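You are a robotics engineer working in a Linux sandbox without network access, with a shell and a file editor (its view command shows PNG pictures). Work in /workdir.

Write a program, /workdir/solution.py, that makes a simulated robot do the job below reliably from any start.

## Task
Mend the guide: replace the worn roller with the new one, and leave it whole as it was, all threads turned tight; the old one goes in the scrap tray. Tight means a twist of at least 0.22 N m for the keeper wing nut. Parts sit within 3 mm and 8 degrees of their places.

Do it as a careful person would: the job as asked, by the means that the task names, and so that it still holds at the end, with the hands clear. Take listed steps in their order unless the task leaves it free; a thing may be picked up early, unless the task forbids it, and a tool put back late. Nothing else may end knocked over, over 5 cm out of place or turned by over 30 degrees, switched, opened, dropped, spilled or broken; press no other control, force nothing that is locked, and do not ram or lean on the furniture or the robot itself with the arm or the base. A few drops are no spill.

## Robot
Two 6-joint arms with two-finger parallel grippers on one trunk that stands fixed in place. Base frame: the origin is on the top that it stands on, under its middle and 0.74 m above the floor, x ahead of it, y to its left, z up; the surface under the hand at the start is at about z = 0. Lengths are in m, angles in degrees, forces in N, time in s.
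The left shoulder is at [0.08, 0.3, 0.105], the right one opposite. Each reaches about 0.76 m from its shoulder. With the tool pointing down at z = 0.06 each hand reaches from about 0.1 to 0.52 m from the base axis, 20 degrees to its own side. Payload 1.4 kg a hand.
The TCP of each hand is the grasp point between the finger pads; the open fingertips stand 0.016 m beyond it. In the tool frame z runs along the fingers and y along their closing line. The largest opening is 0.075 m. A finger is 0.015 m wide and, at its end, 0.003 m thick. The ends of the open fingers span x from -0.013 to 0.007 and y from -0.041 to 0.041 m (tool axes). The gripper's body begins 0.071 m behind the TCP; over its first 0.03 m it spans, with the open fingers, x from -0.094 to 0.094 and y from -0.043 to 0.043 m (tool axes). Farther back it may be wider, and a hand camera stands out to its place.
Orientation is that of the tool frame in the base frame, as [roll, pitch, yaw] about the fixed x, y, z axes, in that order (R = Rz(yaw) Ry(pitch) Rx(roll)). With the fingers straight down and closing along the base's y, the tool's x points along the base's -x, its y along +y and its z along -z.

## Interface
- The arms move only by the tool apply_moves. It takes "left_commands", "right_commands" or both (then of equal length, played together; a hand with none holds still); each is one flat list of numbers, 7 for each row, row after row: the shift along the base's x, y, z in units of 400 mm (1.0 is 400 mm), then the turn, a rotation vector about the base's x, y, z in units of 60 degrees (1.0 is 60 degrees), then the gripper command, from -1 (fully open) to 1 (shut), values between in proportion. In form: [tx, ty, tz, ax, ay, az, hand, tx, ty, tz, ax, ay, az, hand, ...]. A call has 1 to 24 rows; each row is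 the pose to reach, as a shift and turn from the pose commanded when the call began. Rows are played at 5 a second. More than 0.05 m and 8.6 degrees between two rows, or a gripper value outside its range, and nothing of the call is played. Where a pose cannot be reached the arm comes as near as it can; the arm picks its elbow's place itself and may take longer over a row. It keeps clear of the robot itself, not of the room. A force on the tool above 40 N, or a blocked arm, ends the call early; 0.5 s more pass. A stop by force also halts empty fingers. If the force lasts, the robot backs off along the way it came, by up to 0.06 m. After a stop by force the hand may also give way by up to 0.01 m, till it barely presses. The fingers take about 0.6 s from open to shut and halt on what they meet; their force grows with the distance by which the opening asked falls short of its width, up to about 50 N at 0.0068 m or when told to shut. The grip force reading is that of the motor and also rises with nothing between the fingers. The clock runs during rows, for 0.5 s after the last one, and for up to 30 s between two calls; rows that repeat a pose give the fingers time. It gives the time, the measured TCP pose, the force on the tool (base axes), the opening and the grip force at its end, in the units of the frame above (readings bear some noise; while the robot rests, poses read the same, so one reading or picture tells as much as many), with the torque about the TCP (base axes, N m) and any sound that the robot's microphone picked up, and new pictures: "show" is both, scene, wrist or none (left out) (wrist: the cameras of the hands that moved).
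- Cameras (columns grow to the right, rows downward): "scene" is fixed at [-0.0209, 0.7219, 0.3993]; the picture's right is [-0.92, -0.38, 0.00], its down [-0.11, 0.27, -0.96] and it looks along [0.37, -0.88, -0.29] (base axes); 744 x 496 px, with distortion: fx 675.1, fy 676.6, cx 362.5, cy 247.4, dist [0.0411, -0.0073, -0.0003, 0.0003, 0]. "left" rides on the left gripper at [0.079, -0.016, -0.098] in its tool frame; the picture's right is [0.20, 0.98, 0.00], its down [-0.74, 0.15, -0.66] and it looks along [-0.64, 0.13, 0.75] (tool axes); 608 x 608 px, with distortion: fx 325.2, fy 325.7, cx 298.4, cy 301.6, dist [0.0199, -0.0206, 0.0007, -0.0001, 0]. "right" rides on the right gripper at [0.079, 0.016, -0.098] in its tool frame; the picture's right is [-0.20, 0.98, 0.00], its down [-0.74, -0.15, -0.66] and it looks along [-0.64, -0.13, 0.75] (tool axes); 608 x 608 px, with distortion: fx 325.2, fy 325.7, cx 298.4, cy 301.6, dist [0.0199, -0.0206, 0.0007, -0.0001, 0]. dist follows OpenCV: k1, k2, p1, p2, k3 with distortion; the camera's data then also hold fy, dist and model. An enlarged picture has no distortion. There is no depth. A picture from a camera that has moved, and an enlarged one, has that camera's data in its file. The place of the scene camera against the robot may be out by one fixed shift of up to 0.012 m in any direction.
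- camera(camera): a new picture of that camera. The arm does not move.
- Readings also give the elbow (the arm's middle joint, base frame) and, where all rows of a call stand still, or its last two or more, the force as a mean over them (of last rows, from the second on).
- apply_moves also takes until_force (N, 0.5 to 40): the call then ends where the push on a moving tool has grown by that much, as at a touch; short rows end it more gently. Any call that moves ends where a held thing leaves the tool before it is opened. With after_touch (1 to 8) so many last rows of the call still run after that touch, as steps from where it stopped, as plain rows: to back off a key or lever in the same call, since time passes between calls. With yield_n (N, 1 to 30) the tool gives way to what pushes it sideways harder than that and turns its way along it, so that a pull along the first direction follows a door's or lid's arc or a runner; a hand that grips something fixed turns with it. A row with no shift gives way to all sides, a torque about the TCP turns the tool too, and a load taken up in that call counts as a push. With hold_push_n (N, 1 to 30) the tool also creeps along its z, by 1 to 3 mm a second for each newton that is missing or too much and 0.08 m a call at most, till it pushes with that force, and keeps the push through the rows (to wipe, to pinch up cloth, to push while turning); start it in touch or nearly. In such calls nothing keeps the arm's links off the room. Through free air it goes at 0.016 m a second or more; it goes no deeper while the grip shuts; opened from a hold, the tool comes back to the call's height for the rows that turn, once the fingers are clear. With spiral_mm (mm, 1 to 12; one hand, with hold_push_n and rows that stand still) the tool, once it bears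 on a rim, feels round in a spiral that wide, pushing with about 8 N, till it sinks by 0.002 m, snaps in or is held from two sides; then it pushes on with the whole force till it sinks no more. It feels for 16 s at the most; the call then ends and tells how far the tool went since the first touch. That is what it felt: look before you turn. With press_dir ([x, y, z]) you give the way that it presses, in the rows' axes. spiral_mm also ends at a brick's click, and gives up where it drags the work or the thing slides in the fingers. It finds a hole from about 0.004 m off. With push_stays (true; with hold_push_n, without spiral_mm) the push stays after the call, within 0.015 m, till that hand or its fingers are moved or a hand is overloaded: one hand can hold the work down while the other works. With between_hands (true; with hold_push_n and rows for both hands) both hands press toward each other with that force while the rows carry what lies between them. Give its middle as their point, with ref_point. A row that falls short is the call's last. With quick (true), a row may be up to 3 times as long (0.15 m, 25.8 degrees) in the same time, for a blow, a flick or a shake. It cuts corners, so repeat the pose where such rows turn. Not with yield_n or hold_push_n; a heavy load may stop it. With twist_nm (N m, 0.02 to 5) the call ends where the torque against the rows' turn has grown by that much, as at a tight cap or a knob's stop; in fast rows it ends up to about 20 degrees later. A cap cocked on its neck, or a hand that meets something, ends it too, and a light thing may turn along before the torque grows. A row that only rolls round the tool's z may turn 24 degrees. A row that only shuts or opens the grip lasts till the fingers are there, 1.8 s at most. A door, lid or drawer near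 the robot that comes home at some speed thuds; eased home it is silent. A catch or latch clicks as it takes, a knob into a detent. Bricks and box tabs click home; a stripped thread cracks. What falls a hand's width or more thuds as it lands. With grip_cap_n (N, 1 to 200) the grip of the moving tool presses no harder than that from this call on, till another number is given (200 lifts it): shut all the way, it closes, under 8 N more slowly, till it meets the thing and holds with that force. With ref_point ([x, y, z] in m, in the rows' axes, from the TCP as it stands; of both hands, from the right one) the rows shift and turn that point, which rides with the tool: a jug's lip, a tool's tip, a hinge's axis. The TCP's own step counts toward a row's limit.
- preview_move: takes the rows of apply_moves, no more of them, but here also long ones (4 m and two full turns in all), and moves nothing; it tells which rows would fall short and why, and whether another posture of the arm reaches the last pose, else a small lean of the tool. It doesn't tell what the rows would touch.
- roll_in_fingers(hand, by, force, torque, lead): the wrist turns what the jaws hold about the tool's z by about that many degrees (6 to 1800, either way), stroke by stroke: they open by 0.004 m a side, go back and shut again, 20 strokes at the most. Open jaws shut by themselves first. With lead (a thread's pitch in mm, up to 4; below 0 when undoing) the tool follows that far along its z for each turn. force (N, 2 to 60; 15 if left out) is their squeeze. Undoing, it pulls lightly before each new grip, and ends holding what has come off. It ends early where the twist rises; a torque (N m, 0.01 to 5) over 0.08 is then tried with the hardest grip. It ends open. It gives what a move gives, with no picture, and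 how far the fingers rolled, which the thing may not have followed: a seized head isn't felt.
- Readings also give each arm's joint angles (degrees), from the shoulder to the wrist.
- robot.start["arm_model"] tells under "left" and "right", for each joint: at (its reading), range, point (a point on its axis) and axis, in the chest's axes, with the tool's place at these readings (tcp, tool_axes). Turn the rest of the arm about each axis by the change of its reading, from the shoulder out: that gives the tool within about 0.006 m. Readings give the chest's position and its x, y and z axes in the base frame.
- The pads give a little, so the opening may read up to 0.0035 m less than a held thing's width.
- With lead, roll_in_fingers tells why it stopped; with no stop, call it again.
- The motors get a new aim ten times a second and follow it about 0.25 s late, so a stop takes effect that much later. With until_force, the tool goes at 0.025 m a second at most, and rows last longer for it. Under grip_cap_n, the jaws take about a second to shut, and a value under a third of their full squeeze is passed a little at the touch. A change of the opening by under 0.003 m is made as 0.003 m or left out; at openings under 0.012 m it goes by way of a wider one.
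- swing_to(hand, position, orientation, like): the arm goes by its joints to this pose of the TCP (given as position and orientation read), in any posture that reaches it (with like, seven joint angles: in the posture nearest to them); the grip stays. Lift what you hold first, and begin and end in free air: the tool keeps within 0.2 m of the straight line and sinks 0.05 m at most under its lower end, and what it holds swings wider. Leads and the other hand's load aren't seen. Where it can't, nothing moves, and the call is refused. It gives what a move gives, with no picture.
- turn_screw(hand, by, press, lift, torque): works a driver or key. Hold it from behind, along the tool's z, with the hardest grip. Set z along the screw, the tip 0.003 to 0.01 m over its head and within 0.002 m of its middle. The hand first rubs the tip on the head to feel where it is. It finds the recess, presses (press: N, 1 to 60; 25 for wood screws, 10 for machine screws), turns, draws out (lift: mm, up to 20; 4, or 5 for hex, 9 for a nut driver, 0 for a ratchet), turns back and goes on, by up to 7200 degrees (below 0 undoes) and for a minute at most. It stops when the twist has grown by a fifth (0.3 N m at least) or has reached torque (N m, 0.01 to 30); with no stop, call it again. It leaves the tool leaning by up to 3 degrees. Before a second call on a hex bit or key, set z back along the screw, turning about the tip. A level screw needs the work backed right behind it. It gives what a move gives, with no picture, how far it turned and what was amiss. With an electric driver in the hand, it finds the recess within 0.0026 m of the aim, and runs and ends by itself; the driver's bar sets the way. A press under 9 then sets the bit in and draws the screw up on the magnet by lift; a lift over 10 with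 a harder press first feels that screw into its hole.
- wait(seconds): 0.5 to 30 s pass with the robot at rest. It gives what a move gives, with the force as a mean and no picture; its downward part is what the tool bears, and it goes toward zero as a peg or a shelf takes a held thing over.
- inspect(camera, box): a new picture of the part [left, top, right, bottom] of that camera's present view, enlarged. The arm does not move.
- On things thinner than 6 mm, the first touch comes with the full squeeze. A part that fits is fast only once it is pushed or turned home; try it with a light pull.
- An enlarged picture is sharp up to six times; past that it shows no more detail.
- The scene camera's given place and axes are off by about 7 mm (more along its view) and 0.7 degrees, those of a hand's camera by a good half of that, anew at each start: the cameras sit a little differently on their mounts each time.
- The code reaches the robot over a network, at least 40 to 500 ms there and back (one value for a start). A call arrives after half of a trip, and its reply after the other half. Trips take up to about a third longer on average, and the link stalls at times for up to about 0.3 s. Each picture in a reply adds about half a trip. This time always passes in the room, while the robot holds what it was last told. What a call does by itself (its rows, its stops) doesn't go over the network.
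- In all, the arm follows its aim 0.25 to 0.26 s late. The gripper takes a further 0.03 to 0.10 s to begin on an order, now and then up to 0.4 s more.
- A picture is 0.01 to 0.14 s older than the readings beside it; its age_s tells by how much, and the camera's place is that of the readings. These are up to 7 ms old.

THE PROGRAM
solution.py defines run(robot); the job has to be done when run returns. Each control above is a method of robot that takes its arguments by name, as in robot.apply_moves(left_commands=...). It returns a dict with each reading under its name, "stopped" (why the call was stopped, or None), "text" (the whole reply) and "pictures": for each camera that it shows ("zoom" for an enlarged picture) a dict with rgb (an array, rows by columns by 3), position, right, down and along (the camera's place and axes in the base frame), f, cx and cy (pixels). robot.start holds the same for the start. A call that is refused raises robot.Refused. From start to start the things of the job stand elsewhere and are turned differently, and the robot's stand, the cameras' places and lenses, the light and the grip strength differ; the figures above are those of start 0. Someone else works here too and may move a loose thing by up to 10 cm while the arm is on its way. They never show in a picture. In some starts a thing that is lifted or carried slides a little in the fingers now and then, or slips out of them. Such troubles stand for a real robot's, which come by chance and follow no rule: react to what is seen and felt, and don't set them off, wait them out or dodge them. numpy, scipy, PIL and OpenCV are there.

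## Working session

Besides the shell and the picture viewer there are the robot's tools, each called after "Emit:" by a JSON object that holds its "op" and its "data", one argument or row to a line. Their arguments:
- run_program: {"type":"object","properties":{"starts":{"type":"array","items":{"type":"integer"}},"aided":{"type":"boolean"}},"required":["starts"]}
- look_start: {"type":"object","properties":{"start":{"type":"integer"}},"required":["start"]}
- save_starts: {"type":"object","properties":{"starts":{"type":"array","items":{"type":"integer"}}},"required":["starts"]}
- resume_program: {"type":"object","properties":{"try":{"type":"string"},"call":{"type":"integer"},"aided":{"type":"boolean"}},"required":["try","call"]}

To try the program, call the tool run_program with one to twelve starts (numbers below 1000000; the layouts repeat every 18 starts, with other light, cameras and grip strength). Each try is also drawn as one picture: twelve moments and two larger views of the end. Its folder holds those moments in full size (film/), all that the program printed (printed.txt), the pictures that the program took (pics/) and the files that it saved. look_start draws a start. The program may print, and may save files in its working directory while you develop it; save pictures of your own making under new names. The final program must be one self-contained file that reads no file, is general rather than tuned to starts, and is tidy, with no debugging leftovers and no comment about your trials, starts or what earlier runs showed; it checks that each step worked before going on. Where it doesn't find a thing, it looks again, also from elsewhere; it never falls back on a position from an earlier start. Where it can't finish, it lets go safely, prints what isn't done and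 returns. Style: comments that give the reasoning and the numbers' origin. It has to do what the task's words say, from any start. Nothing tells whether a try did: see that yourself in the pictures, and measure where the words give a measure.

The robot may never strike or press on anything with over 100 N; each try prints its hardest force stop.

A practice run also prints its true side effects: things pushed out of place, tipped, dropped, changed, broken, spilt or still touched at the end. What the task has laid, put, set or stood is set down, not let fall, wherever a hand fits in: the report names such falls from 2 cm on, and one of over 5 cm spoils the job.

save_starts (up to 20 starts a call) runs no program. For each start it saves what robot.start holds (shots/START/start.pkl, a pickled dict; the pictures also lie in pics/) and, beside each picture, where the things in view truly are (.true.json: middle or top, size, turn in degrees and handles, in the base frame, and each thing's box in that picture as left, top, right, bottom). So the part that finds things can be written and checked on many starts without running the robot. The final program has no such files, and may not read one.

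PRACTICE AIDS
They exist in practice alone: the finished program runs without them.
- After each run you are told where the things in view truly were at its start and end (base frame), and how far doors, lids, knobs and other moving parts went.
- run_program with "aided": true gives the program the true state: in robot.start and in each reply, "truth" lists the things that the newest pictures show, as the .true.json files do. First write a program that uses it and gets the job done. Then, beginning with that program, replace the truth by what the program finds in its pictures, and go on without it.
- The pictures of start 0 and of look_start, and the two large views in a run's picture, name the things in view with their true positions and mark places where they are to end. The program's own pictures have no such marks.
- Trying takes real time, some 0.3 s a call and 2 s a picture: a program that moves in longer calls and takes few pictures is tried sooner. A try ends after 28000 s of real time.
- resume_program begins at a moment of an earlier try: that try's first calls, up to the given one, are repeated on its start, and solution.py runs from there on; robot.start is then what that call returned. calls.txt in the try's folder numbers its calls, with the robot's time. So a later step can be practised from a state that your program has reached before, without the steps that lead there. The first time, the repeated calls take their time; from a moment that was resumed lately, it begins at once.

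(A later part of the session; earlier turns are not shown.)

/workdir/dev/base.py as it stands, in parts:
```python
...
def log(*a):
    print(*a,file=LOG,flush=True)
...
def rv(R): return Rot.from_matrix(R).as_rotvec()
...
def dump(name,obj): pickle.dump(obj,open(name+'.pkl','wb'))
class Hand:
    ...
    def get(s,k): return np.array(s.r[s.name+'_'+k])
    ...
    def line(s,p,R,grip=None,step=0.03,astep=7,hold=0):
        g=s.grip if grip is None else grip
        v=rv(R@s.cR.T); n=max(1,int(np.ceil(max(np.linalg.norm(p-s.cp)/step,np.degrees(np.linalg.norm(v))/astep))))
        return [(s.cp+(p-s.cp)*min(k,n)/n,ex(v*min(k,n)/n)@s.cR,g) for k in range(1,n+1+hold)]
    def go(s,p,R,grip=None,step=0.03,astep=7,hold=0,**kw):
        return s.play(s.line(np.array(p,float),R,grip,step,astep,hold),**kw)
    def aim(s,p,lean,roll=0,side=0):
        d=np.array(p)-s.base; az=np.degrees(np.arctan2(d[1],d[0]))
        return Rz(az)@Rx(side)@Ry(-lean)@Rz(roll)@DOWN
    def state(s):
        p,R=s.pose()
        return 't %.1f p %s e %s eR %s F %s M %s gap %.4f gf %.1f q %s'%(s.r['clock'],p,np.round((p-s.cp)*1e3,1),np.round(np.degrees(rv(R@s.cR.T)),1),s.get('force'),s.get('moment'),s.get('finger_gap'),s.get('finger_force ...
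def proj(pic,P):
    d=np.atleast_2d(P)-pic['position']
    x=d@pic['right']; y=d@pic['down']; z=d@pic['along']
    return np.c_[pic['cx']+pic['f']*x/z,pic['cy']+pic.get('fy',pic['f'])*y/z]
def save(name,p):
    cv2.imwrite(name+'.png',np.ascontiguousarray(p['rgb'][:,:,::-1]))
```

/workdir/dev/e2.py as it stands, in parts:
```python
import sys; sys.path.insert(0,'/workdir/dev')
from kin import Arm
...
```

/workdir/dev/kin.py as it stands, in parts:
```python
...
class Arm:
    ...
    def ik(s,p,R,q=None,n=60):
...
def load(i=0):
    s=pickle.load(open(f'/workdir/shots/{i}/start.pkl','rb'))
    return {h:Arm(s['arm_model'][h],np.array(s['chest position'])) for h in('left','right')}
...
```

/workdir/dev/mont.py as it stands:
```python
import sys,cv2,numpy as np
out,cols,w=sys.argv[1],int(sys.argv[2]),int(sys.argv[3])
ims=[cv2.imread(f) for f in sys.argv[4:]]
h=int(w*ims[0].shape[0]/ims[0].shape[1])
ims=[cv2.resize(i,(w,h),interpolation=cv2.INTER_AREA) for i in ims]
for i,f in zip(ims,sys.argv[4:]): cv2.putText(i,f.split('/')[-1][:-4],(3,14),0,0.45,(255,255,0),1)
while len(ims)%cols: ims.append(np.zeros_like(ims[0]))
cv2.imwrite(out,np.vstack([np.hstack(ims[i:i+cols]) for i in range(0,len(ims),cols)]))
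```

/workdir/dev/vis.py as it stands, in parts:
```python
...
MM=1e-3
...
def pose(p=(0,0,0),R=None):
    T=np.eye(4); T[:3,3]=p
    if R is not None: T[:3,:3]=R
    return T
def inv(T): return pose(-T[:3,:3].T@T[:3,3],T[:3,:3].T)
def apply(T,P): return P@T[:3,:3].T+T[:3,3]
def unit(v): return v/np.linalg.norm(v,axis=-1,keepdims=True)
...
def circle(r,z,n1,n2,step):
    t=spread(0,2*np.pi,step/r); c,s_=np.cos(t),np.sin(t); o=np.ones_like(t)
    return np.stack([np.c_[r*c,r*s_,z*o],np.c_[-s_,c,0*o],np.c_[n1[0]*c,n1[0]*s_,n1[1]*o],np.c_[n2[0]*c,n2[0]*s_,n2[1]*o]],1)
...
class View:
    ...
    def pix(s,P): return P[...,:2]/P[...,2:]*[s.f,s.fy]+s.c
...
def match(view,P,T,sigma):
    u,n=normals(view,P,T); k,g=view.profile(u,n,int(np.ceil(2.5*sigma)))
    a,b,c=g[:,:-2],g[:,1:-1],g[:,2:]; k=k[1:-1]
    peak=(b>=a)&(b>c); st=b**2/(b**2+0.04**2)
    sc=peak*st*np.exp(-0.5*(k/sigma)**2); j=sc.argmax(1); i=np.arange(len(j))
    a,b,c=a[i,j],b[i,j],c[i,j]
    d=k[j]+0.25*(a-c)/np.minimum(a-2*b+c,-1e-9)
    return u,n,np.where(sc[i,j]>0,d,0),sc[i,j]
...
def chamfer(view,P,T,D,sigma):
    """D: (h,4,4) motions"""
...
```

```bash
cd /workdir; python3 - <<'EOF'
import pickle
for st in (6,1,10):
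    f=f'runs/005_start{st}/data.pkl'
    start,rec,data=pickle.load(open(f,'rb'))
    print(data[0].keys(), data[0]['text'])
    idx=list(range(22)); i=23
    for k in range(90):
        j=i; i+=1
        if k%10==9: j=i; i+=1
        if k>=30 and k%3==0: idx.append(j)
    for d,j in zip(data,idx): d.update(rec[j][3]); d['cmd']=rec[j][1:3]
    pickle.dump((start,rec,data),open(f,'wb'))
EOF
python3 /tmp/a.py
```

```text
dict_keys(['stopped', 'text', 'taken', 'truth', 'pictures']) taken
dict_keys(['stopped', 'text', 'taken', 'truth', 'pictures']) taken
dict_keys(['stopped', 'text', 'taken', 'truth', 'pictures']) taken
start 6
[[ 48.1    0.    95.6   53.9   97.1  -53.6    3.23  10.18  -2.48   2.03   1.62   1.69  10.93   0.67   0.51   1.62   2.42  -1.05]
 [ 49.2  -13.8  105.3   55.6   94.   -47.8    4.27  10.23  -4.     1.96   2.05   1.71  11.55   1.91   1.34   1.7    2.48  -1.38]
 [ 49.   -12.3  102.9   62.    99.1  -40.7    3.91  10.19  -2.57   1.72   1.63   1.61  10.56   3.5    1.46   1.18   2.37  -1.08]
 [ 53.5   11.4   78.6   74.3   91.8  -25.4    5.07  11.62  -1.75   2.07   1.37   1.65  10.64   7.11   0.34   0.57   2.53  -1.47]
 [ 52.4   -3.1   98.4   54.1   99.6  -16.2    2.9   11.76  -4.13   1.88   1.05   1.51  10.87   6.63   1.29  -0.36   2.49  -0.77]
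 [ 51.4   14.3   70.5   79.3   97.8   -1.2    2.57  11.37  -0.77   2.03   1.07   1.59   7.42   9.03  -0.02  -0.79   2.44  -1.09]
 [ 45.9   12.4   72.9   73.8   95.     2.7    2.02  11.89  -2.43   1.92   1.49   1.77   7.06  10.06   0.57  -1.     2.5   -1.34]
 [ 34.7    1.3   88.3   62.8   96.    12.8   -2.16   7.61  -3.91   1.31   2.08   1.19   5.95   6.41   1.16  -1.01   2.39  -0.84]
 [ 45.    10.7   77.1   81.9   95.6   21.3   -1.3    9.39   0.4    2.05   0.69   1.26   4.74   8.14  -1.2   -1.83   1.47  -0.87]
 [ 42.1   16.9   71.3   73.4   87.4   22.5    0.08  11.07  -2.75   2.03   1.43   1.62   4.08  10.65  -0.09  -1.86   1.79  -1.47]
 [ 43.1    5.4   87.3   60.1   83.6   48.7   -2.89   8.5   -6.24   2.28   1.09   1.56   3.2   10.35   1.43  -2.68   0.32  -1.22]]
[[35.3   2.   88.7  67.5  92.   -1.1  -0.92  8.9  -2.86  1.51  1.83  1.43  6.65  6.59  0.7  -0.65  2.42 -1.18]
 [35.3   2.   89.2  66.2  91.4  -2.6  -1.23  9.54 -2.42  1.56  1.89  1.45  7.27  6.76 -0.09 -0.62  2.5  -1.21]
 [35.3   3.1  89.3  65.2  90.7  -2.7  -1.2   9.43 -2.24  1.58  1.74  1.47  7.12  6.69 -0.3  -0.72  2.39 -1.22]
 [35.3   4.8  89.2  65.1  89.8  -2.7  -0.75  9.5  -2.04  1.65  1.76  1.51  6.77  7.01 -0.3  -0.73  2.42 -1.31]
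 [35.3   5.5  88.3  65.1  88.4  -2.7  -0.68  9.68 -1.97  1.69  1.69  1.55  6.79  7.18 -0.58 -0.82  2.36 -1.36]
 [35.3   6.   88.4  66.1  87.4  -2.8  -0.29  9.58 -1.99  1.69  1.72  1.5   6.46  7.34 -0.39 -0.75  2.36 -1.39]
 [35.3   6.   89.   67.2  87.3  -2.8   0.23  9.53 -1.69  1.79  1.69  1.5   5.96  7.63 -0.38 -0.81  2.39 -1.39]
 [35.9   6.   89.2  68.   87.3  -2.    1.25 11.02 -1.26  1.75  1.7   1.73  5.92  9.43 -0.82 -0.82  2.36 -1.65]]
mean [ 0.72  9.81 -3.01  1.86  1.53  1.54  7.39  6.68  0.48 -0.5   2.05 -1.23]
sd   [2.58 1.54 1.83 0.28 0.39 0.19 2.93 3.11 0.7  1.39 0.68 0.29]
sd small [0.68 0.78 0.91 0.11 0.2  0.13 0.6  0.95 0.53 0.14 0.16 0.15]
fit [ 0.17  0.08  1.07  1.49  1.19  1.39  2.77  3.7  -4.91  0.29 -0.25 -0.08  7.32 -2.31  0.26]
rms [0.71 0.8  0.49 0.15 0.23 0.22] small [0.78 0.75 0.44 0.07 0.17 0.13]
start 1
mean [ 1.14  6.1  -3.59  2.27  0.82  0.92  3.65  3.62  1.92 -1.12  1.56 -0.35]
sd   [0.89 1.22 1.16 0.41 0.41 0.21 3.83 3.12 0.72 1.53 0.91 0.3 ]
sd small [0.78 1.04 0.71 0.12 0.24 0.15 0.26 1.24 0.69 0.21 0.14 0.15]
fit [ 0.33  0.33  0.28  2.09  1.35  0.72 -0.95 -0.33 -3.46 -0.25 -0.67 -0.02  7.62 -0.72 -1.38]
rms [0.88 0.84 0.51 0.14 0.31 0.24] small [0.83 0.91 0.53 0.1  0.23 0.17]
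start 10
mean [-3.51 -0.02 -1.76  0.73 -0.16 -0.01  3.71 -2.43  0.33 -0.46  0.18  0.31]
sd   [0.86 2.23 0.58 0.1  0.3  0.2  0.79 0.87 0.54 0.29 0.49 0.2 ]
sd small [0.62 0.67 0.39 0.05 0.22 0.13 0.32 0.81 0.4  0.12 0.18 0.13]
fit [-0.01  0.19  0.46 -0.27  0.82 -0.27  3.34 -2.4  -3.85  0.2  -0.2   0.04 -0.24 -2.8  -0.98]
rms [0.6  0.71 0.35 0.09 0.24 0.2 ] small [0.64 0.68 0.5  0.07 0.31 0.13]
```

```bash
cd /workdir
cat > dev/e3.py <<'EOF'
def run(robot):
    H=Hand(robot,'left'); K=Hand(robot,'right'); data={}
    for h in (H,K):
        p=h.cp+[-0.06,0,-0.01]; h.go(p,h.aim(p,-10))
        for g in (-1,-0.4,0.2,0.7,1):
            h.go(h.cp,h.cR,grip=g,hold=4)
            pic=robot.camera(camera=h.name)['pictures'][h.name]
            z=robot.inspect(camera=h.name,box=[170,200,430,460])['pictures']['zoom']
            data[h.name,g]=(float(h.get('finger_gap')),pic,z,h.pose()); log(h.state())
            save('%s%.1f'%(h.name,g),z)
    for i,(roll,g) in enumerate([(-20,0.2),(-20,1),(70,0.2),(70,1)]):
        p=np.array([0.25,0.33,0.1]); R=H.aim(p,0,roll-9)
        H.go(p,R,grip=g,hold=4); pic=robot.camera(camera='scene')['pictures']['scene']
        u=proj(pic,p+[0,0,0.03])[0]
        z=robot.inspect(camera='scene',box=[int(u[0]-135),int(u[1]-90),int(u[0]+135),int(u[1]+90)])['pictures']['zoom']; save('s%d'%i,z)
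        data['s',i]=(z,H.pose())
    dump('data',data)
EOF
cat dev/base.py dev/e3.py > solution.py
```

```text
(no output)
```

Emit:
{"op": "run_program", "data": {
  "starts": [15]
}}

```text
start 15: the program ran to its end; ended at 51 s after 44 calls; force stops 0; side effects: none; picture: runs/006_start15/film.png
truly, at the start (base frame, m): bronze washer middle [0.34, 0.119, 0.026], turned -90.0 degrees; bronze washer middle [0.34, 0.031, 0.026], turned -90.0 degrees; bronze washer middle [0.34, 0.119, 0.078], turned -90.0 degrees; bronze washer middle [0.34, 0.031, 0.078], turned -90.0 degrees; new roller middle [0.273, -0.061, 0.032], turned 78.0 degrees; new roller middle [0.34, 0.031, 0.052], turned -90.0 degrees; keeper plate middle [0.34, 0.075, 0.088], turned -90.0 degrees; spacer collar middle [0.34, 0.119, 0.096], turned -90.0 degrees; spacer collar middle [0.34, 0.031, 0.096], turned -90.0 degrees; keeper wing nut middle [0.34, 0.119, 0.111], turned -90.0 degrees; keeper wing nut middle [0.34, 0.031, 0.111], turned -90.0 degrees; worn roller middle [0.34, 0.119, 0.052], turned -90.0 degrees; guide scrap top [0.4, -0.16, 0.014], turned -90.0 degrees; scrap tray middle [0.4, -0.16, 0.024], turned -90.0 degrees; guide bracket middle [0.345, 0.075, 0.062], turned -90.0 degrees; gate guide kitting board middle [0.325, 0.075, 0.008], turned -90.0 degrees
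truly, at the end (base frame, m): bronze washer middle [0.34, 0.031, 0.078], turned -90.0 degrees; new roller middle [0.273, -0.061, 0.032], turned 78.0 degrees; new roller middle [0.34, 0.031, 0.052], turned -90.0 degrees; keeper plate middle [0.34, 0.075, 0.088], turned -90.0 degrees; spacer collar middle [0.34, 0.031, 0.096], turned -90.0 degrees; keeper wing nut middle [0.34, 0.031, 0.111], turned -90.0 degrees; worn roller middle [0.34, 0.119, 0.052], turned -90.0 degrees; guide scrap top [0.4, -0.16, 0.014], turned -90.0 degrees; scrap tray middle [0.4, -0.16, 0.024], turned -90.0 degrees; gate guide kitting board middle [0.325, 0.075, 0.008], turned -90.0 degrees; guide bracket middle [0.345, 0.075, 0.062], turned -90.0 degrees; guide leaflet middle [0.59, 0.075, 0.133], turned -90.0 degrees
```

```bash
cd /workdir/runs/*_start15; cut -c1-170 log.txt; python3 ../../dev/mont.py /tmp/v.png 3 500 left-1.0.png left0.2.png left1.0.png right-1.0.png right0.2.png right1.0.png;  python3 ../../dev/mont.py /tmp/z.png 2 700 s?.png
```

```text
t 3.5 p [0.3407 0.2945 0.1016] e [ 4.4 -0.1 -4.4] eR [-0.3  0.1  0.9] F [ 1.4  0.1 -0.5] M [-0.02 -0.03  0.02] gap 0.0750 gf 0.2 q [ 0.8 21.1  0.  87.4 81.6 89.6  0.4]
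t 6.7 p [0.3405 0.2939 0.1016] e [ 4.2 -0.7 -4.4] eR [-0.1  0.1  0.5] F [2.5 0.  0.3] M [-0.03 -0.01  0.05] gap 0.0530 gf 0.0 q [ 1.  21.1  0.  87.5 81.6 89.8  0.4]
t 9.9 p [0.3403 0.2942 0.1017] e [ 4.  -0.4 -4.3] eR [-0.2  0.2  0.7] F [ 1.  -0.3  0.4] M [0.   0.   0.04] gap 0.0300 gf 0.1 q [ 0.9 21.1  0.  87.5 81.7 89.8  0.4]
t 13.2 p [0.3401 0.2938 0.1017] e [ 3.8 -0.8 -4.3] eR [-0.2  0.2  0.6] F [ 2.5 -0.5  0.3] M [ 0.03 -0.02  0.02] gap 0.0110 gf 0.1 q [ 1.  21.   0.  87.5 81.6 89.8  0.4]
t 16.5 p [0.3398 0.294  0.1018] e [ 3.5 -0.6 -4.2] eR [-0.2  0.2  0.6] F [2.8 0.  0.9] M [-0.02 -0.01  0.01] gap 0.0000 gf 38.9 q [ 1.  21.   0.  87.6 81.6 89.8  0.4]
t 21.1 p [ 0.341  -0.2943  0.1092] e [ 3.3 -0.1 -3.3] eR [ 0.4  0.3 -0.9] F [1.6 0.2 0.1] M [ 0.02  0.   -0.03] gap 0.0750 gf 0.1 q [ 0.8 21.2  0.  85.6 83.5 89.5  0.4]
t 24.4 p [ 0.3408 -0.2944  0.1093] e [ 3.1 -0.2 -3.2] eR [ 0.4  0.3 -0.8] F [ 1.2 -0.6  0.8] M [ 0.01 -0.05 -0.01] gap 0.0530 gf 0.1 q [ 0.8 21.1  0.  85.7 83.5 89.6  0.3
t 27.7 p [ 0.3409 -0.2943  0.1093] e [ 3.2 -0.1 -3.2] eR [ 0.3  0.3 -0.7] F [ 2.3  0.  -0.1] M [ 0.01 -0.01 -0.01] gap 0.0300 gf 0.0 q [ 0.8 21.1  0.  85.7 83.5 89.6  0.4
t 31.0 p [ 0.3405 -0.2944  0.1094] e [ 2.8 -0.2 -3.1] eR [ 0.3  0.4 -0.7] F [ 1.2  0.4 -0.3] M [ 0.02  0.01 -0.02] gap 0.0110 gf 0.1 q [ 0.9 21.1  0.  85.7 83.5 89.7  0.3
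t 34.3 p [ 0.3403 -0.2943  0.1096] e [ 2.6 -0.1 -2.9] eR [ 0.3  0.4 -0.7] F [ 0.5  0.2 -0.5] M [ 0.01 -0.03  0.01] gap 0.0000 gf 38.7 q [ 0.9 21.1  0.  85.7 83.6 89.7  0.
```

View /tmp/v.png

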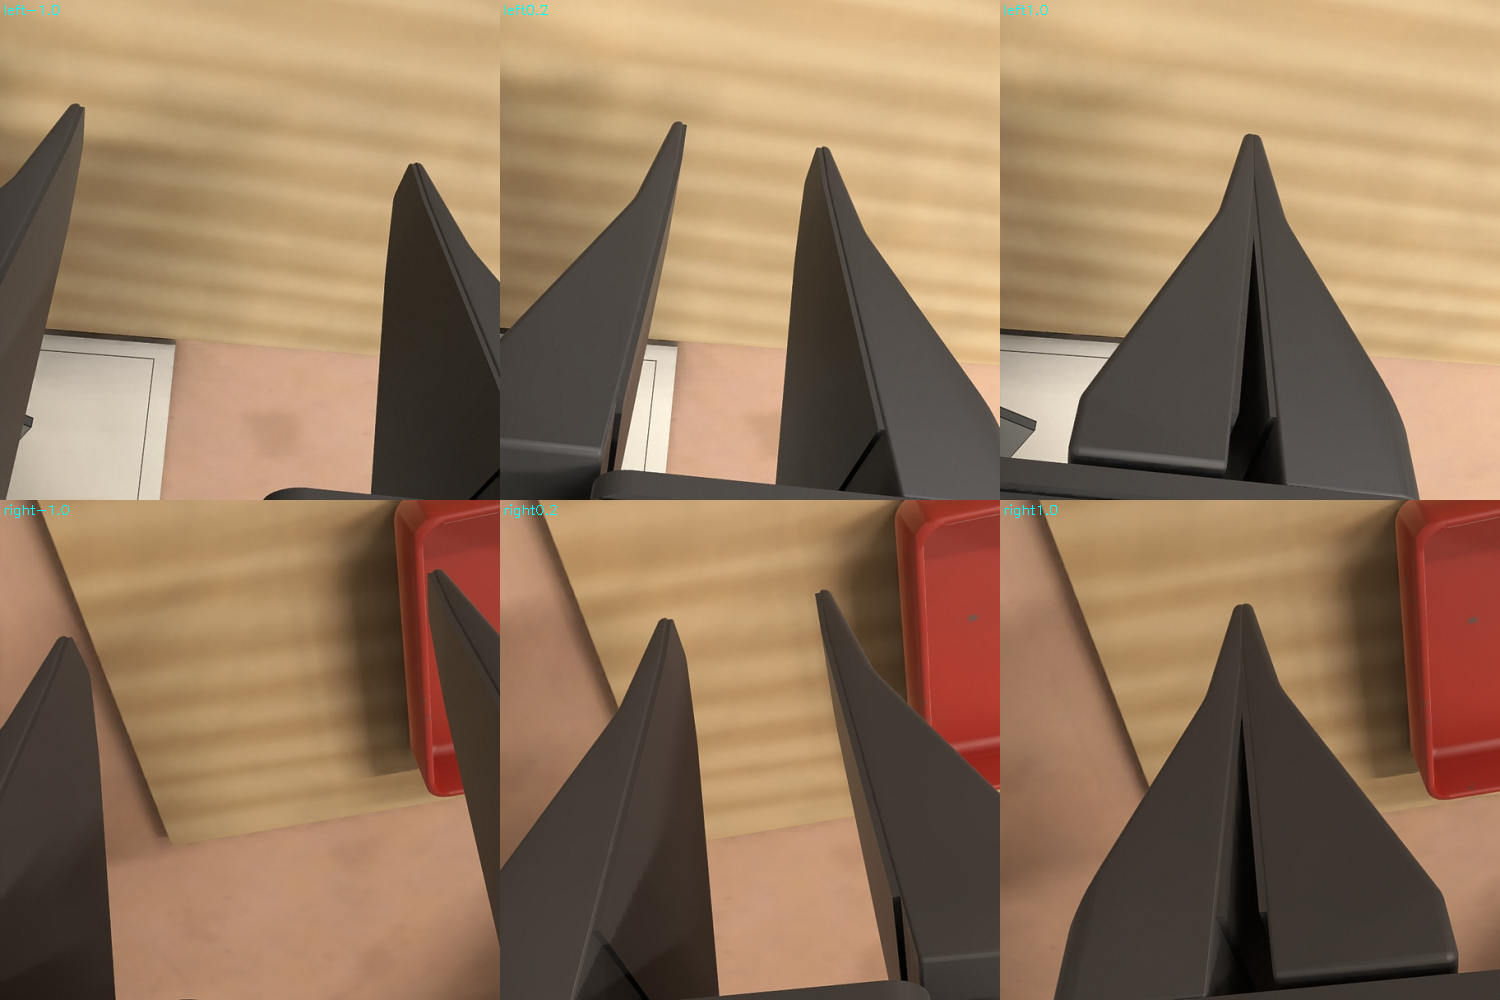

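View /tmp/z.png

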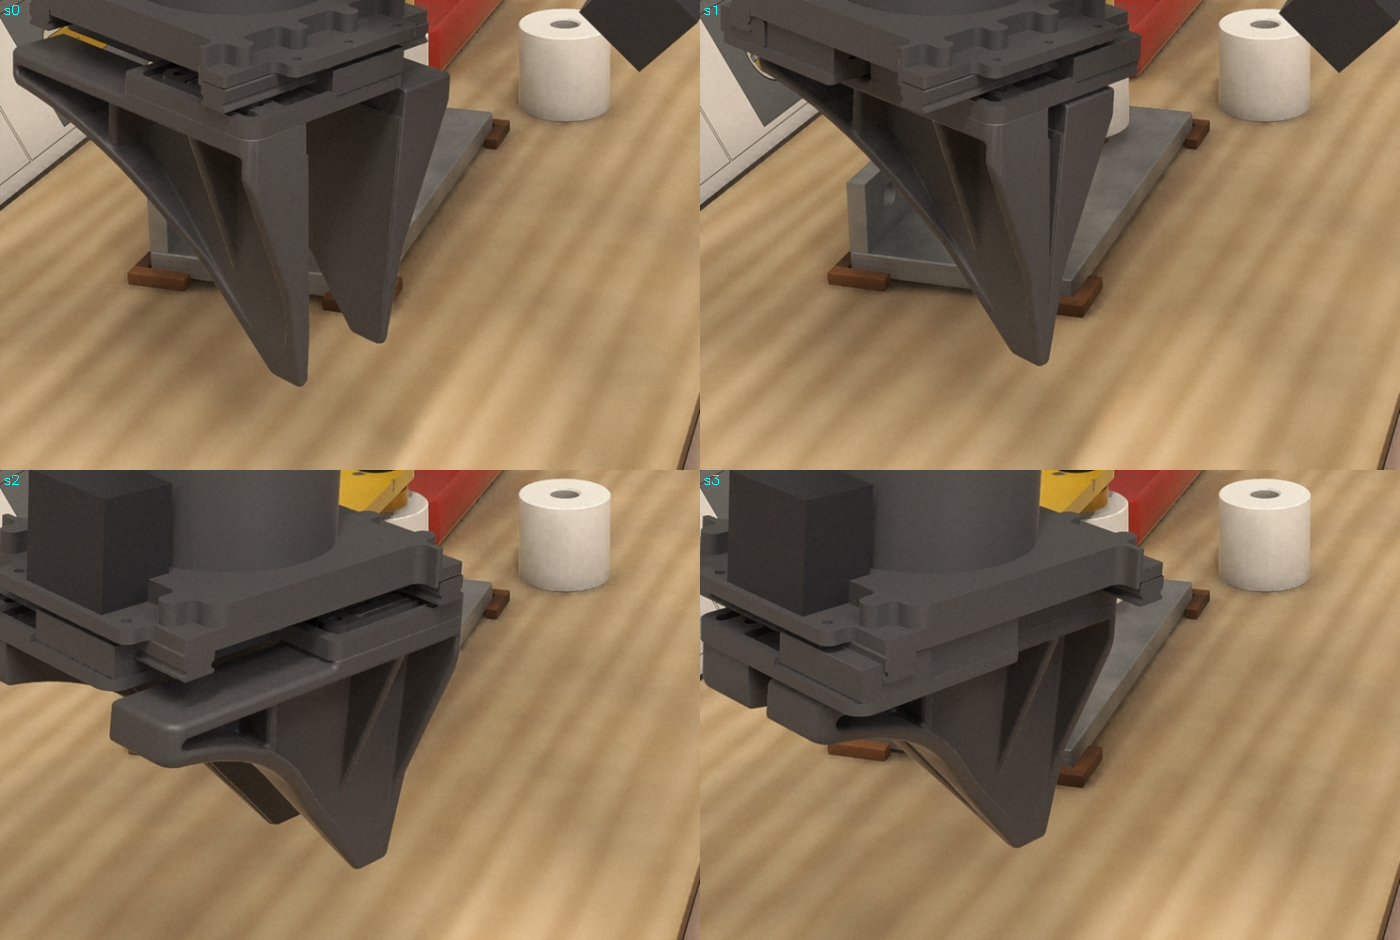

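```bash
cd /workdir
cat > /tmp/a.py <<'EOF'
import sys,pickle,time; sys.path.insert(0,'/workdir/dev')
from vis import *
data=pickle.load(open('runs/006_start15/data.pkl','rb'))
def rect(pic,tp,y,k=7,x0=-55,x1=25,z0=-55,z1=35):
    v=View(pic); X=inv(v.read)@pose(*tp)
    xs,zs=np.meshgrid(np.arange(x0*k,x1*k)/k,np.arange(z0*k,z1*k)/k)
    u=v.pix(apply(X,np.stack([xs,0*xs+y,zs],-1)*MM)).astype(np.float32)
    im=cv2.remap(v.rgb[:,:,::-1],u[...,0],u[...,1],cv2.INTER_CUBIC); im=(255*(im/255.)**0.7).astype(np.uint8)
    for x in range(-50,x1,10): cv2.line(im,((x-x0)*k,0),((x-x0)*k,9999),(0,255,0) if x==0 else (255,255,0),1); cv2.putText(im,str(x),((x-x0)*k+2,12),0,.4,(0,0,255))
    for z in range(-50,z1,10): cv2.line(im,(0,(z-z0)*k),(9999,(z-z0)*k),(0,255,0) if z==0 else (255,255,0),1); cv2.putText(im,str(z),(2,(z-z0)*k-2),0,.4,(0,0,255))
    return im
g,pic,z,tp=data['left',-1]; a=rect(z,tp,37.5)
g,pic,z,tp=data['right',-1]; b=rect(z,tp,-37.5)
z,tp=data['s',0]; c=rect(z,tp,-15)
cv2.imwrite('/tmp/p.png',np.hstack([a,b,c]))
EOF
python3 /tmp/a.py
```

```text
(no output)
```

View /tmp/p.png

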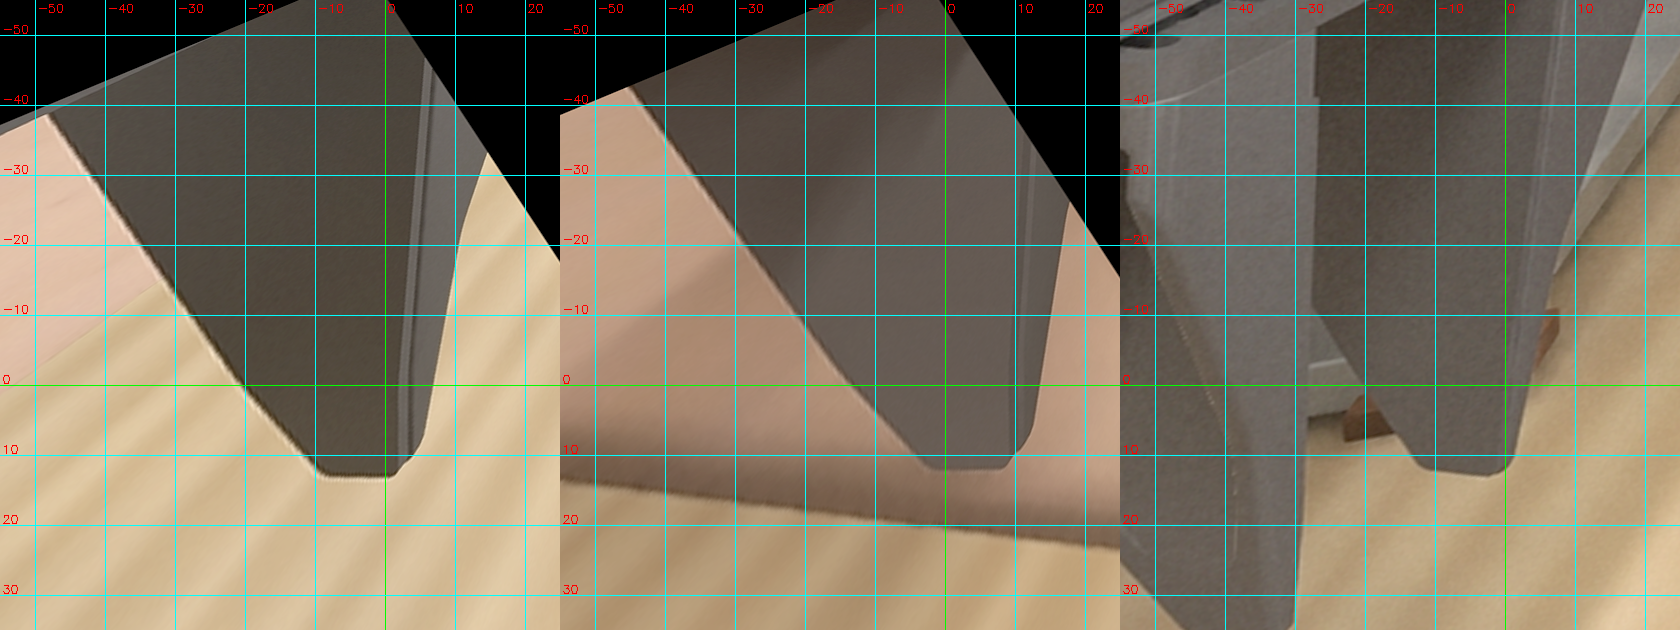

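```bash
cd /workdir; cat > /tmp/a.py <<'EOF'
import sys,pickle,time; sys.path.insert(0,'/workdir/dev')
from vis import *
from scipy.optimize import least_squares
np.set_printoptions(precision=2,suppress=True,linewidth=170)
data=pickle.load(open('runs/006_start15/data.pkl','rb'))
# vertices of the +y finger
V=np.array([[-5,0,15.5],[-16,0,3],[-43,0,-34],[7,2.6,14.5],[7.5,7,-6],[10,23,-38],[7,0,15.5],[6.5,2,16]],float)
segs=[(0,1,1),(1,2,1),(3,4,0),(4,5,0),(6,7,0),(0,6,1)]
views=[]
for h in('left','right'):
    for g in(-1,-.4,.2,.7,1):
        gap,pic,z,tp=data[h,g]; v=View(z); views.append((h=='right',gap*1e3,v,inv(v.read)@pose(*tp)))
def pts(V,off,vw):
    r,gap,v,X=vw; eye=inv(X)[:3,3]*1e3-off[int(r)]; P=[];T=[]
    for sg in(1,-1):
        for a,b,inner in segs:
            if inner and sg*(16 if r else -16)>gap/2-8: continue
            A,B=[(V[i]+[0,gap/2,0])*[1,sg,1]+off[int(r)] for i in(a,b)]
            n=3 if (a,b)==(6,7) else 14
            t=np.linspace(.1,.9,n)[:,None]; P.append(A+t*(B-A)); T.append(np.tile(unit(B-A),(n,1)))
    return apply(X,np.concatenate(P)*MM),np.concatenate(T)@X[:3,:3].T
off=np.array([[-5,0,-3.],[2,0,-4]]); V0=V.copy()
# coarse offsets
for r in(0,1):
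    best=(-1,None)
    for dx in np.arange(-9,9,1.):
      for dy in np.arange(-5,5.1,1.):
        for dz in np.arange(-9,5,1.):
            o=off.copy(); o[r]=[dx,dy,dz]; s=0
            for vw in views[5*r:5*r+5:4]:
                P,T=pts(V,o,vw); s+=chamfer(vw[2],P,T,np.eye(4)[None],4)[0]
            if s>best[0]: best=(s,o)
    off=best[1]
print(off)
for sg in(8,6,4,3,2,2,1.5):
    M=[]
    for vw in views:
        P,T=pts(V,off,vw); u,n,d,w=match(vw[2],P,T,sg); w=w*((u>5)&(u<600)).all(1); M.append((u+n*d[:,None],n,np.sqrt(w)))
    def res(x):
        V=x[:24].reshape(8,3); off=x[24:].reshape(2,3)
        return np.r_[np.concatenate([((vw[2].pix(pts(V,off,vw)[0])-u)*n).sum(1)*w for vw,(u,n,w) in zip(views,M)]),(V-V0).ravel()*.7,V[[0,6],1]*30]
    f=least_squares(res,np.r_[V.ravel(),off.ravel()],loss='soft_l1'); V=f.x[:24].reshape(8,3); off=f.x[24:].reshape(2,3)
    print(sg,np.sqrt((f.fun**2).mean()),np.mean([w.mean() for _,_,w in M]))
print(V,off)
ims=[]
for vw in (views[0],views[2],views[5]):
    im=vw[2].rgb[:,:,::-1].copy()
    for u in vw[2].pix(pts(V,off,vw)[0]): cv2.circle(im,tuple(int(x*16) for x in u),14,(0,255,0),-1,cv2.LINE_AA,4)
    ims.append(im[50:500])
cv2.imwrite('/tmp/p.png',np.hstack(ims))
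EOF
python3 /tmp/a.py
```

```text
[[-8.  2.  1.]
 [-2. -3.  3.]]
8 2.835869085372551 0.7361826249349415
6 2.174884229859308 0.7203616513337852
4 1.5716531635947955 0.6773515345732364
3 1.1956896821075866 0.6346767229132012
2 0.7735816565205565 0.5779493050085094
2 0.7591068354559847 0.5799860972805061
1.5 0.5898099010209387 0.5428161586556839
[[ -3.86  -0.01  15.78]
 [-15.59  -0.03   2.5 ]
 [-46.5    2.27 -30.17]
 [  6.87   3.17  14.61]
 [  6.58   8.58 -13.84]
 [ 10.61  23.72 -37.46]
 [  6.75  -0.01  15.78]
 [  7.19   0.02  15.29]] [[-8.72  2.33  2.13]
 [-3.26 -3.24  4.64]]
```

View /tmp/p.png

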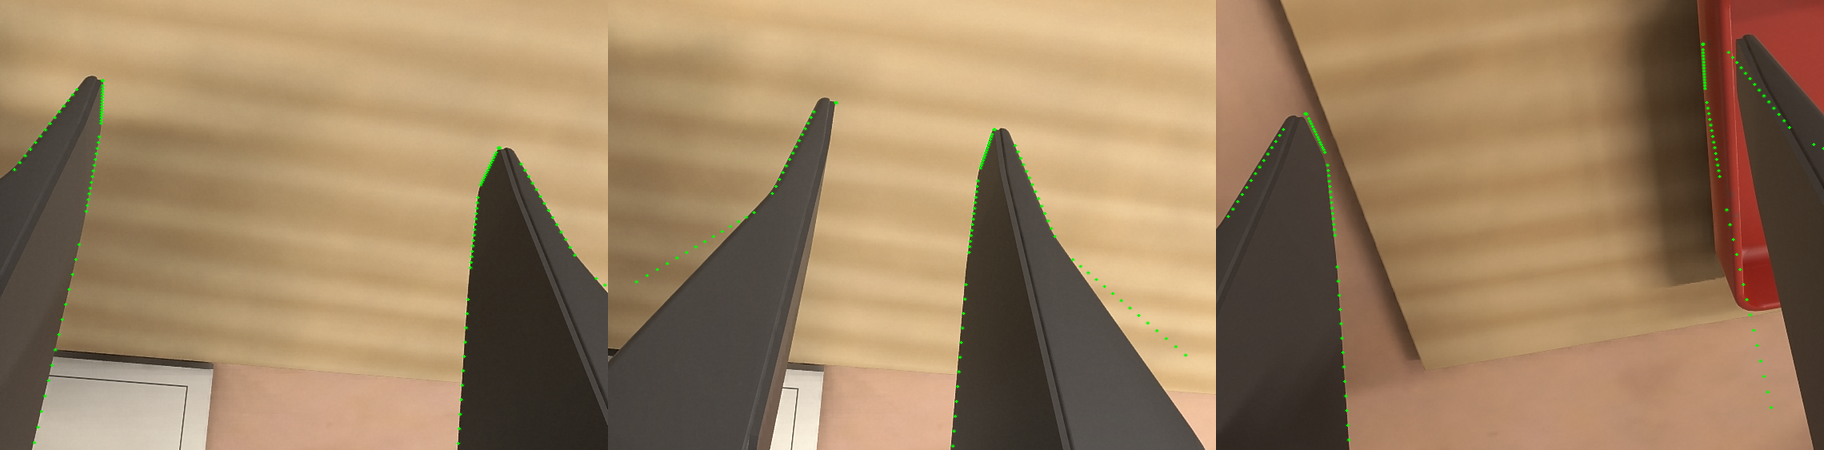

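```bash
cd /workdir; python3 - <<'EOF'
s=open('/tmp/a.py').read()
a=s.index('# coarse offsets'); b=s.index('for sg in(8,6,4')
s=s[:a]+'''
obs=[(0,6,-1,(84,107)),(0,6,1,(411,165)),(0,3,-1,(72,107)),(0,3,1,(422,166)),(0,4,1,(472,250)),(0,0,1,(395,197)),
(2,6,-1,(186,125)),(2,6,1,(317,148)),(2,3,-1,(174,124)),(2,3,1,(328,150)),(2,4,-1,(137,199)),(2,4,1,(368,236)),(2,0,1,(305,183)),
(4,6,1,(252,135)),(4,4,-1,(219,213)),(4,4,1,(286,220)),(4,5,-1,(79,400)),(4,5,1,(397,397)),
(5,6,-1,(72,138)),(5,6,1,(429,73)),(5,0,-1,(90,176)),(7,6,-1,(173,120)),(7,6,1,(316,94)),(7,4,-1,(121,206)),(7,4,1,(375,170)),(7,0,-1,(187,157)),
(9,6,1,(243,104)),(9,4,-1,(208,191)),(9,4,1,(281,185)),(9,5,-1,(84,394)),(9,5,1,(443,396))]
def r0(x):
    V=x[:24].reshape(8,3); off=x[24:].reshape(2,3); o=[]
    for k,i,sg,u in obs:
        r,gap,v,X=views[k]; o+=list(v.pix(apply(X,((V[i]+[0,gap/2,0])*[1,sg,1]+off[int(r)])*MM))-(np.array(u)+.5)*608/500+.5)
    return np.r_[o,(V-V0).ravel()*.03,(V[6]-V0[6])*30,V[0,1]*30]
f=least_squares(r0,np.r_[V.ravel(),off.ravel()]); V=f.x[:24].reshape(8,3); off=f.x[24:].reshape(2,3); print(np.sqrt((f.fun**2).mean()),off); V0=V.copy()
'''+s[b:].replace('(8,6,4,3,2,2,1.5)','(8,5,3,2,2,1.5)').replace('ravel()*.7','ravel()*.3')
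open('/tmp/a.py','w').write(s)
EOF
python3 /tmp/a.py
```

```text
5.40390180553764 [[-8.23  2.06  1.18]
 [ 3.2   1.09 -5.88]]
8 2.128784950883158 0.8237828715044785
5 1.5401364090328868 0.8476866005170078
3 0.9624534592976706 0.7933827128191926
2 0.6253527530903014 0.7412982860688073
2 0.6096324832784377 0.756164673787358
1.5 0.5364085905900232 0.7253357057843349
[[ -3.57   0.01  15.49]
 [-16.53   0.17   2.1 ]
 [-46.92   2.33 -30.11]
 [  7.17   3.05  14.94]
 [  6.74   7.98 -10.97]
 [  7.5   21.79 -45.81]
 [  6.99   0.    15.38]
 [  8.07   0.18  13.74]] [[-8.9   2.36  2.49]
 [ 2.3   0.55 -4.63]]
```

View /tmp/p.png

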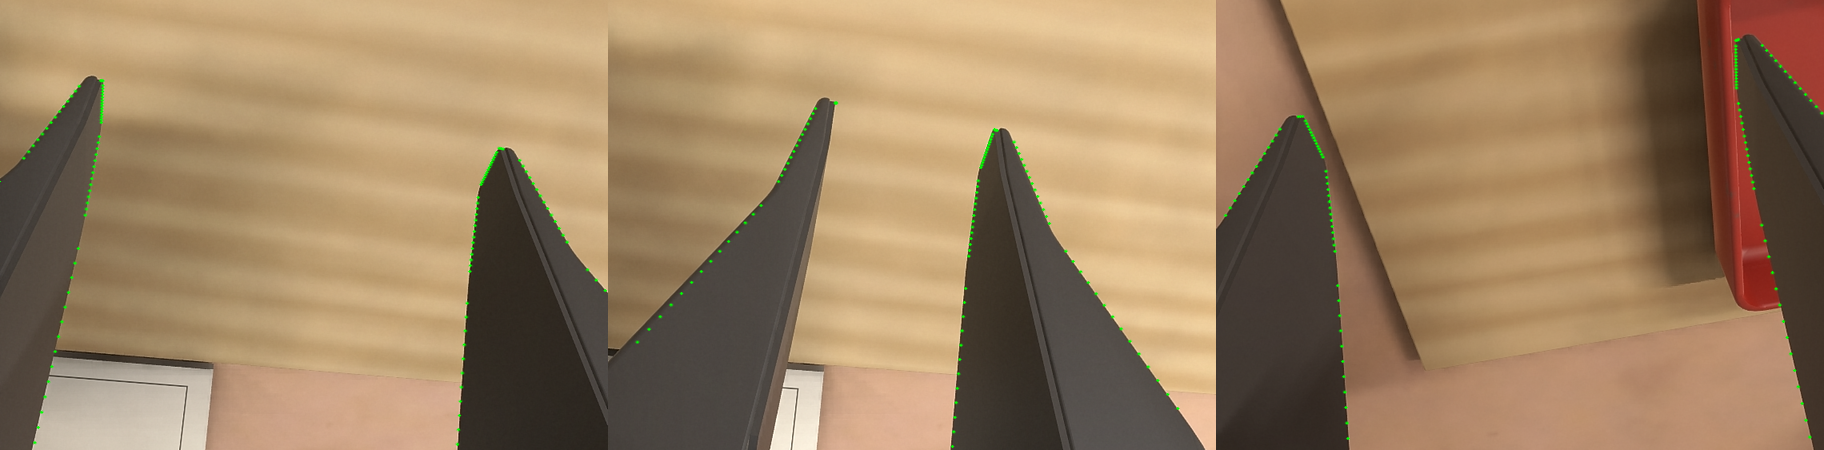

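```bash
cd /workdir; cat > /tmp/b.py <<'EOF'
import sys,pickle,time; sys.path.insert(0,'/workdir/dev')
from vis import *
np.set_printoptions(precision=2,suppress=True,linewidth=170)
data=pickle.load(open('runs/006_start15/data.pkl','rb'))
for h in('left','right'):
    for g in(-1,-.4,.2,.7,1):
        gap,pic,z,tp=data[h,g]; v=View(z); M=inv(pose(*tp))@v.read
        rgb=z['rgb'].astype(int); m=((rgb.max(2)<105)&(rgb[...,0]-rgb[...,2]<22)).astype(np.uint8); m[330:]=0; m=cv2.morphologyEx(m,cv2.MORPH_OPEN,np.ones((3,3)))
        n,l,st,c=cv2.connectedComponentsWithStats(m); o=[]
        for i in range(1,n):
            if st[i,4]>1500:
                ys,xs=np.nonzero(l==i); k=ys<ys.min()+8; u=np.array([xs[k].mean(),ys.min()])
                d=M[:3,:3]@np.r_[(u-v.c)/v.f,1]; P=M[:3,3]+d*(0.016-M[2,3])/d[2]; o.append(P*1e3)
        print(h,gap,M[:3,3]*1e3,z['f'],z['cx'],z['cy'],o)
print(pic['f'],pic['cx'],pic['cy'],pic['dist'])
EOF
python3 /tmp/b.py
```

```text
left 0.075 [ 78.81 -15.73 -97.82] 762.7 300.1 238.1 [array([ -0.51, -36.75,  16.  ]), array([-0.88, 40.51, 16.  ])]
left 0.053 [ 78.81 -15.7  -97.77] 762.7 300.1 238.1 [array([ -0.49, -25.79,  16.  ]), array([-0.5 , 29.78, 16.  ])]
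left 0.03 [ 78.94 -15.97 -97.81] 762.7 300.1 238.1 [array([ -0.47, -14.67,  16.  ]), array([-0.49, 18.25, 16.  ])]
left 0.011 [ 79.02 -15.78 -97.8 ] 762.7 300.1 238.1 [array([-0.5 , -4.91, 16.  ]), array([-0.54,  9.15, 16.  ])]
left 0.0 [ 78.8  -15.97 -97.74] 762.7 300.1 238.1 [array([-0.57,  1.86, 16.  ])]
right 0.075 [ 78.9   15.81 -99.08] 762.7 300.1 238.1 [array([ 6.1 , 41.32, 16.  ]), array([  5.99, -41.05,  16.  ])]
right 0.053 [ 78.86  15.91 -98.99] 762.7 300.1 238.1 [array([ 6.39, 29.49, 16.  ]), array([  5.94, -29.6 ,  16.  ])]
right 0.03 [ 79.17  15.74 -99.06] 762.7 300.1 238.1 [array([ 6.31, 17.41, 16.  ]), array([  6.3 , -17.73,  16.  ])]
right 0.011 [ 79.13  15.64 -98.86] 762.7 300.1 238.1 [array([ 6.48,  7.28, 16.  ]), array([ 6.35, -7.75, 16.  ])]
right 0.0 [ 79.13  15.64 -98.86] 762.7 300.1 238.1 [array([ 6.72, -0.22, 16.  ])]
325.2 298.4 301.6 [ 0.02 -0.02  0.   -0.    0.  ]
```

```bash
cd /workdir; python3 - <<'EOF'
s=open('/tmp/a.py').read()
s=s.replace("(4,5,1,(397,397)),","").replace("(9,5,-1,(84,394)),","")
s=s.replace("views.append((h=='right',gap*1e3,v,inv(v.read)@pose(*tp)))","views.append((h=='right',(1-g)*37.5,v,inv(mount(h))))")
s=s.replace("views=[]","""views=[]
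def mount(h):
    sg=1 if h=='left' else -1
    p=np.array([0.079,-0.016*sg,-0.098]); al=unit(-p); rt=unit(np.cross(al,[0,0,-1.]))
    rt=rt*np.sign(rt[1]); return pose(p,np.c_[rt,np.cross(al,rt),al])
gap,pic,z,tp=data['left',-1]; print(inv(pose(*tp))@View(z).read); print(mount('left'))
print(np.degrees(rv((inv(mount('left'))@inv(pose(*tp))@View(z).read)[:3,:3])))
""")
s=s.replace("print(np.sqrt((f.fun**2).mean()),off)","print(np.sqrt((f.fun**2).mean()),off,f.fun[:2*len(obs)].round(0))").replace('(8,5,3,2,2,1.5)','(8,8,5,5,3,2,2,1.5)')
open('/tmp/a.py','w').write(s)
EOF
python3 /tmp/a.py
```

```text
[[ 0.2  -0.74 -0.64  0.08]
 [ 0.98  0.15  0.13 -0.02]
 [ 0.   -0.66  0.75 -0.1 ]
 [ 0.    0.    0.    1.  ]]
[[ 0.2  -0.76 -0.62  0.08]
 [ 0.98  0.15  0.13 -0.02]
 [ 0.   -0.64  0.77 -0.1 ]
 [ 0.    0.    0.    1.  ]]
[-1.59  0.16 -0.22]
1.4920846848255642 [[-5.22  0.94  3.49]
 [ 6.12  2.25 -2.79]] [-1.  1. -0. -2. -1. -0. -1. -0.  1. -0. -0.  0.  0.  0. -0. -1.  1.  0. -0.  0.  3.  0. -5. -3. -0. -0.  0.  2.  1. -2.  3.  2. -0.  2. -0. -2.  3.  0. -1. -2.  1. -2.
  2. -1.  0.  3. -3. -2.  0.  2.  2.  2. -4.  5.  2. -3. -0. -2.]
8 2.06614097845624 0.7858878383651285
8 2.1277494022587256 0.8112005743095401
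5 1.4602757374476478 0.79334912754645
5 1.4141399232291574 0.8386245134650807
3 1.0736839444070612 0.8119354235312505
2 0.7199611340175698 0.7560624880221166
2 0.6914673090243911 0.7597430266805422
1.5 0.6029450792916239 0.7409195464796975
[[ -3.6    0.01  15.94]
 [-16.99   0.08   2.45]
 [-47.75   2.24 -28.64]
 [  7.38   2.76  15.08]
 [  6.86   7.55 -12.05]
 [  7.49  19.2  -42.92]
 [  7.07  -0.    15.39]
 [  7.41  -1.14  13.84]] [[-5.28  0.85  4.08]
 [ 5.58  1.78 -1.93]]
```

View /tmp/p.png

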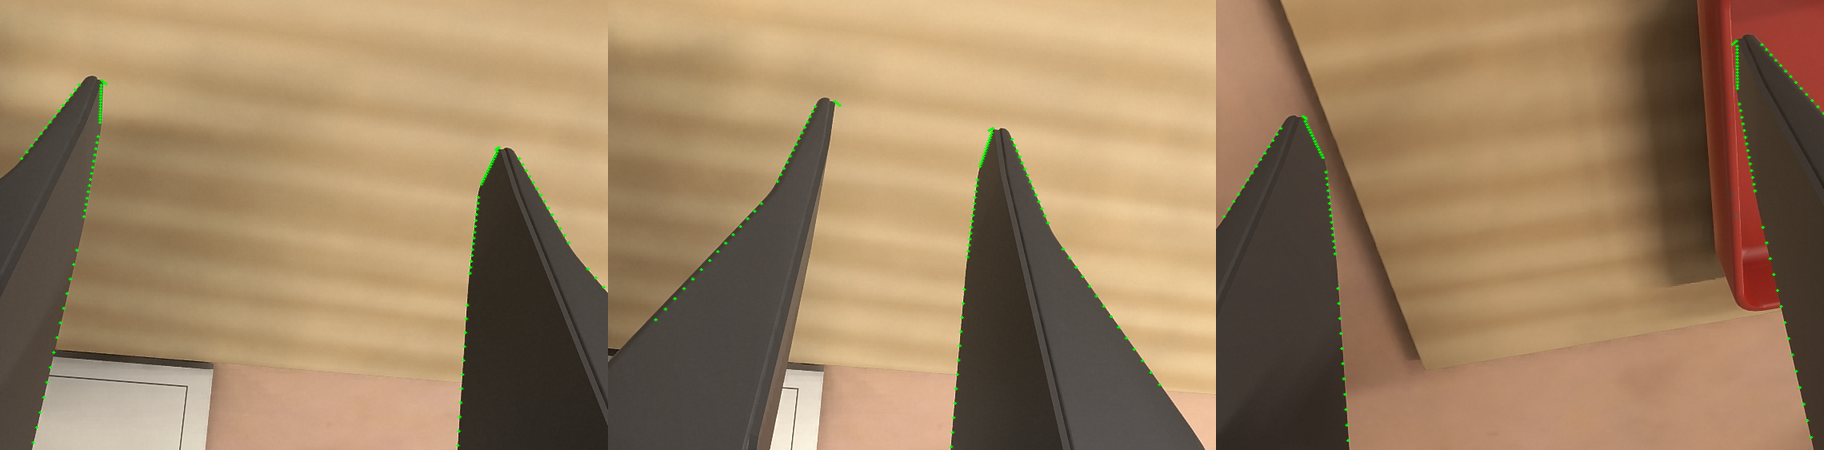

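```bash
cd /workdir
cat > /tmp/a.py <<'EOF'
import sys; sys.path.insert(0,'/workdir/dev')
from kin import *
np.set_printoptions(precision=2,suppress=True,linewidth=160)
import cv2
rows=[]
for st in (6,1,10):
    start,rec,data=pickle.load(open(f'runs/005_start{st}/data.pkl','rb'))
    A=Arm(start['arm_model']['left'],np.array(start['chest position']))
    QC=[];QM=[];tags=[]
    for tag,cp,cR,r in rec:
        qm=np.array(r['left_joint angles'])[[0,1,3,4,5,6]]
        qc,_=A.ik(cp,cR,qm); QC.append(qc); QM.append(qm); tags.append(tag)
    QC=np.array(QC);QM=np.array(QM);tags=np.array(tags)
    row=[]
    for j in range(6):
        im=np.full((260,300,3),255,np.uint8); cv2.line(im,(150,0),(150,260),(200,200,200))
        for e in(-2,-1,0,1,2): cv2.line(im,(0,130+e*55),(300,130+e*55),(200,200,200))
        for i in range(1,len(QC)):
            d=QM[i,j]-QM[i-1,j]; e=QC[i,j]-QM[i,j]
            x=np.arcsinh(d/0.5)*28
            cv2.circle(im,(int(150+x),int(130-e*55)),2,(0,0,255) if tags[i]=='view' else (255,0,0),-1)
        row.append(im)
    rows.append(np.hstack(row))
cv2.imwrite('/tmp/p.png',np.vstack(rows))
EOF
python3 /tmp/a.py
```

```text
(no output)
```

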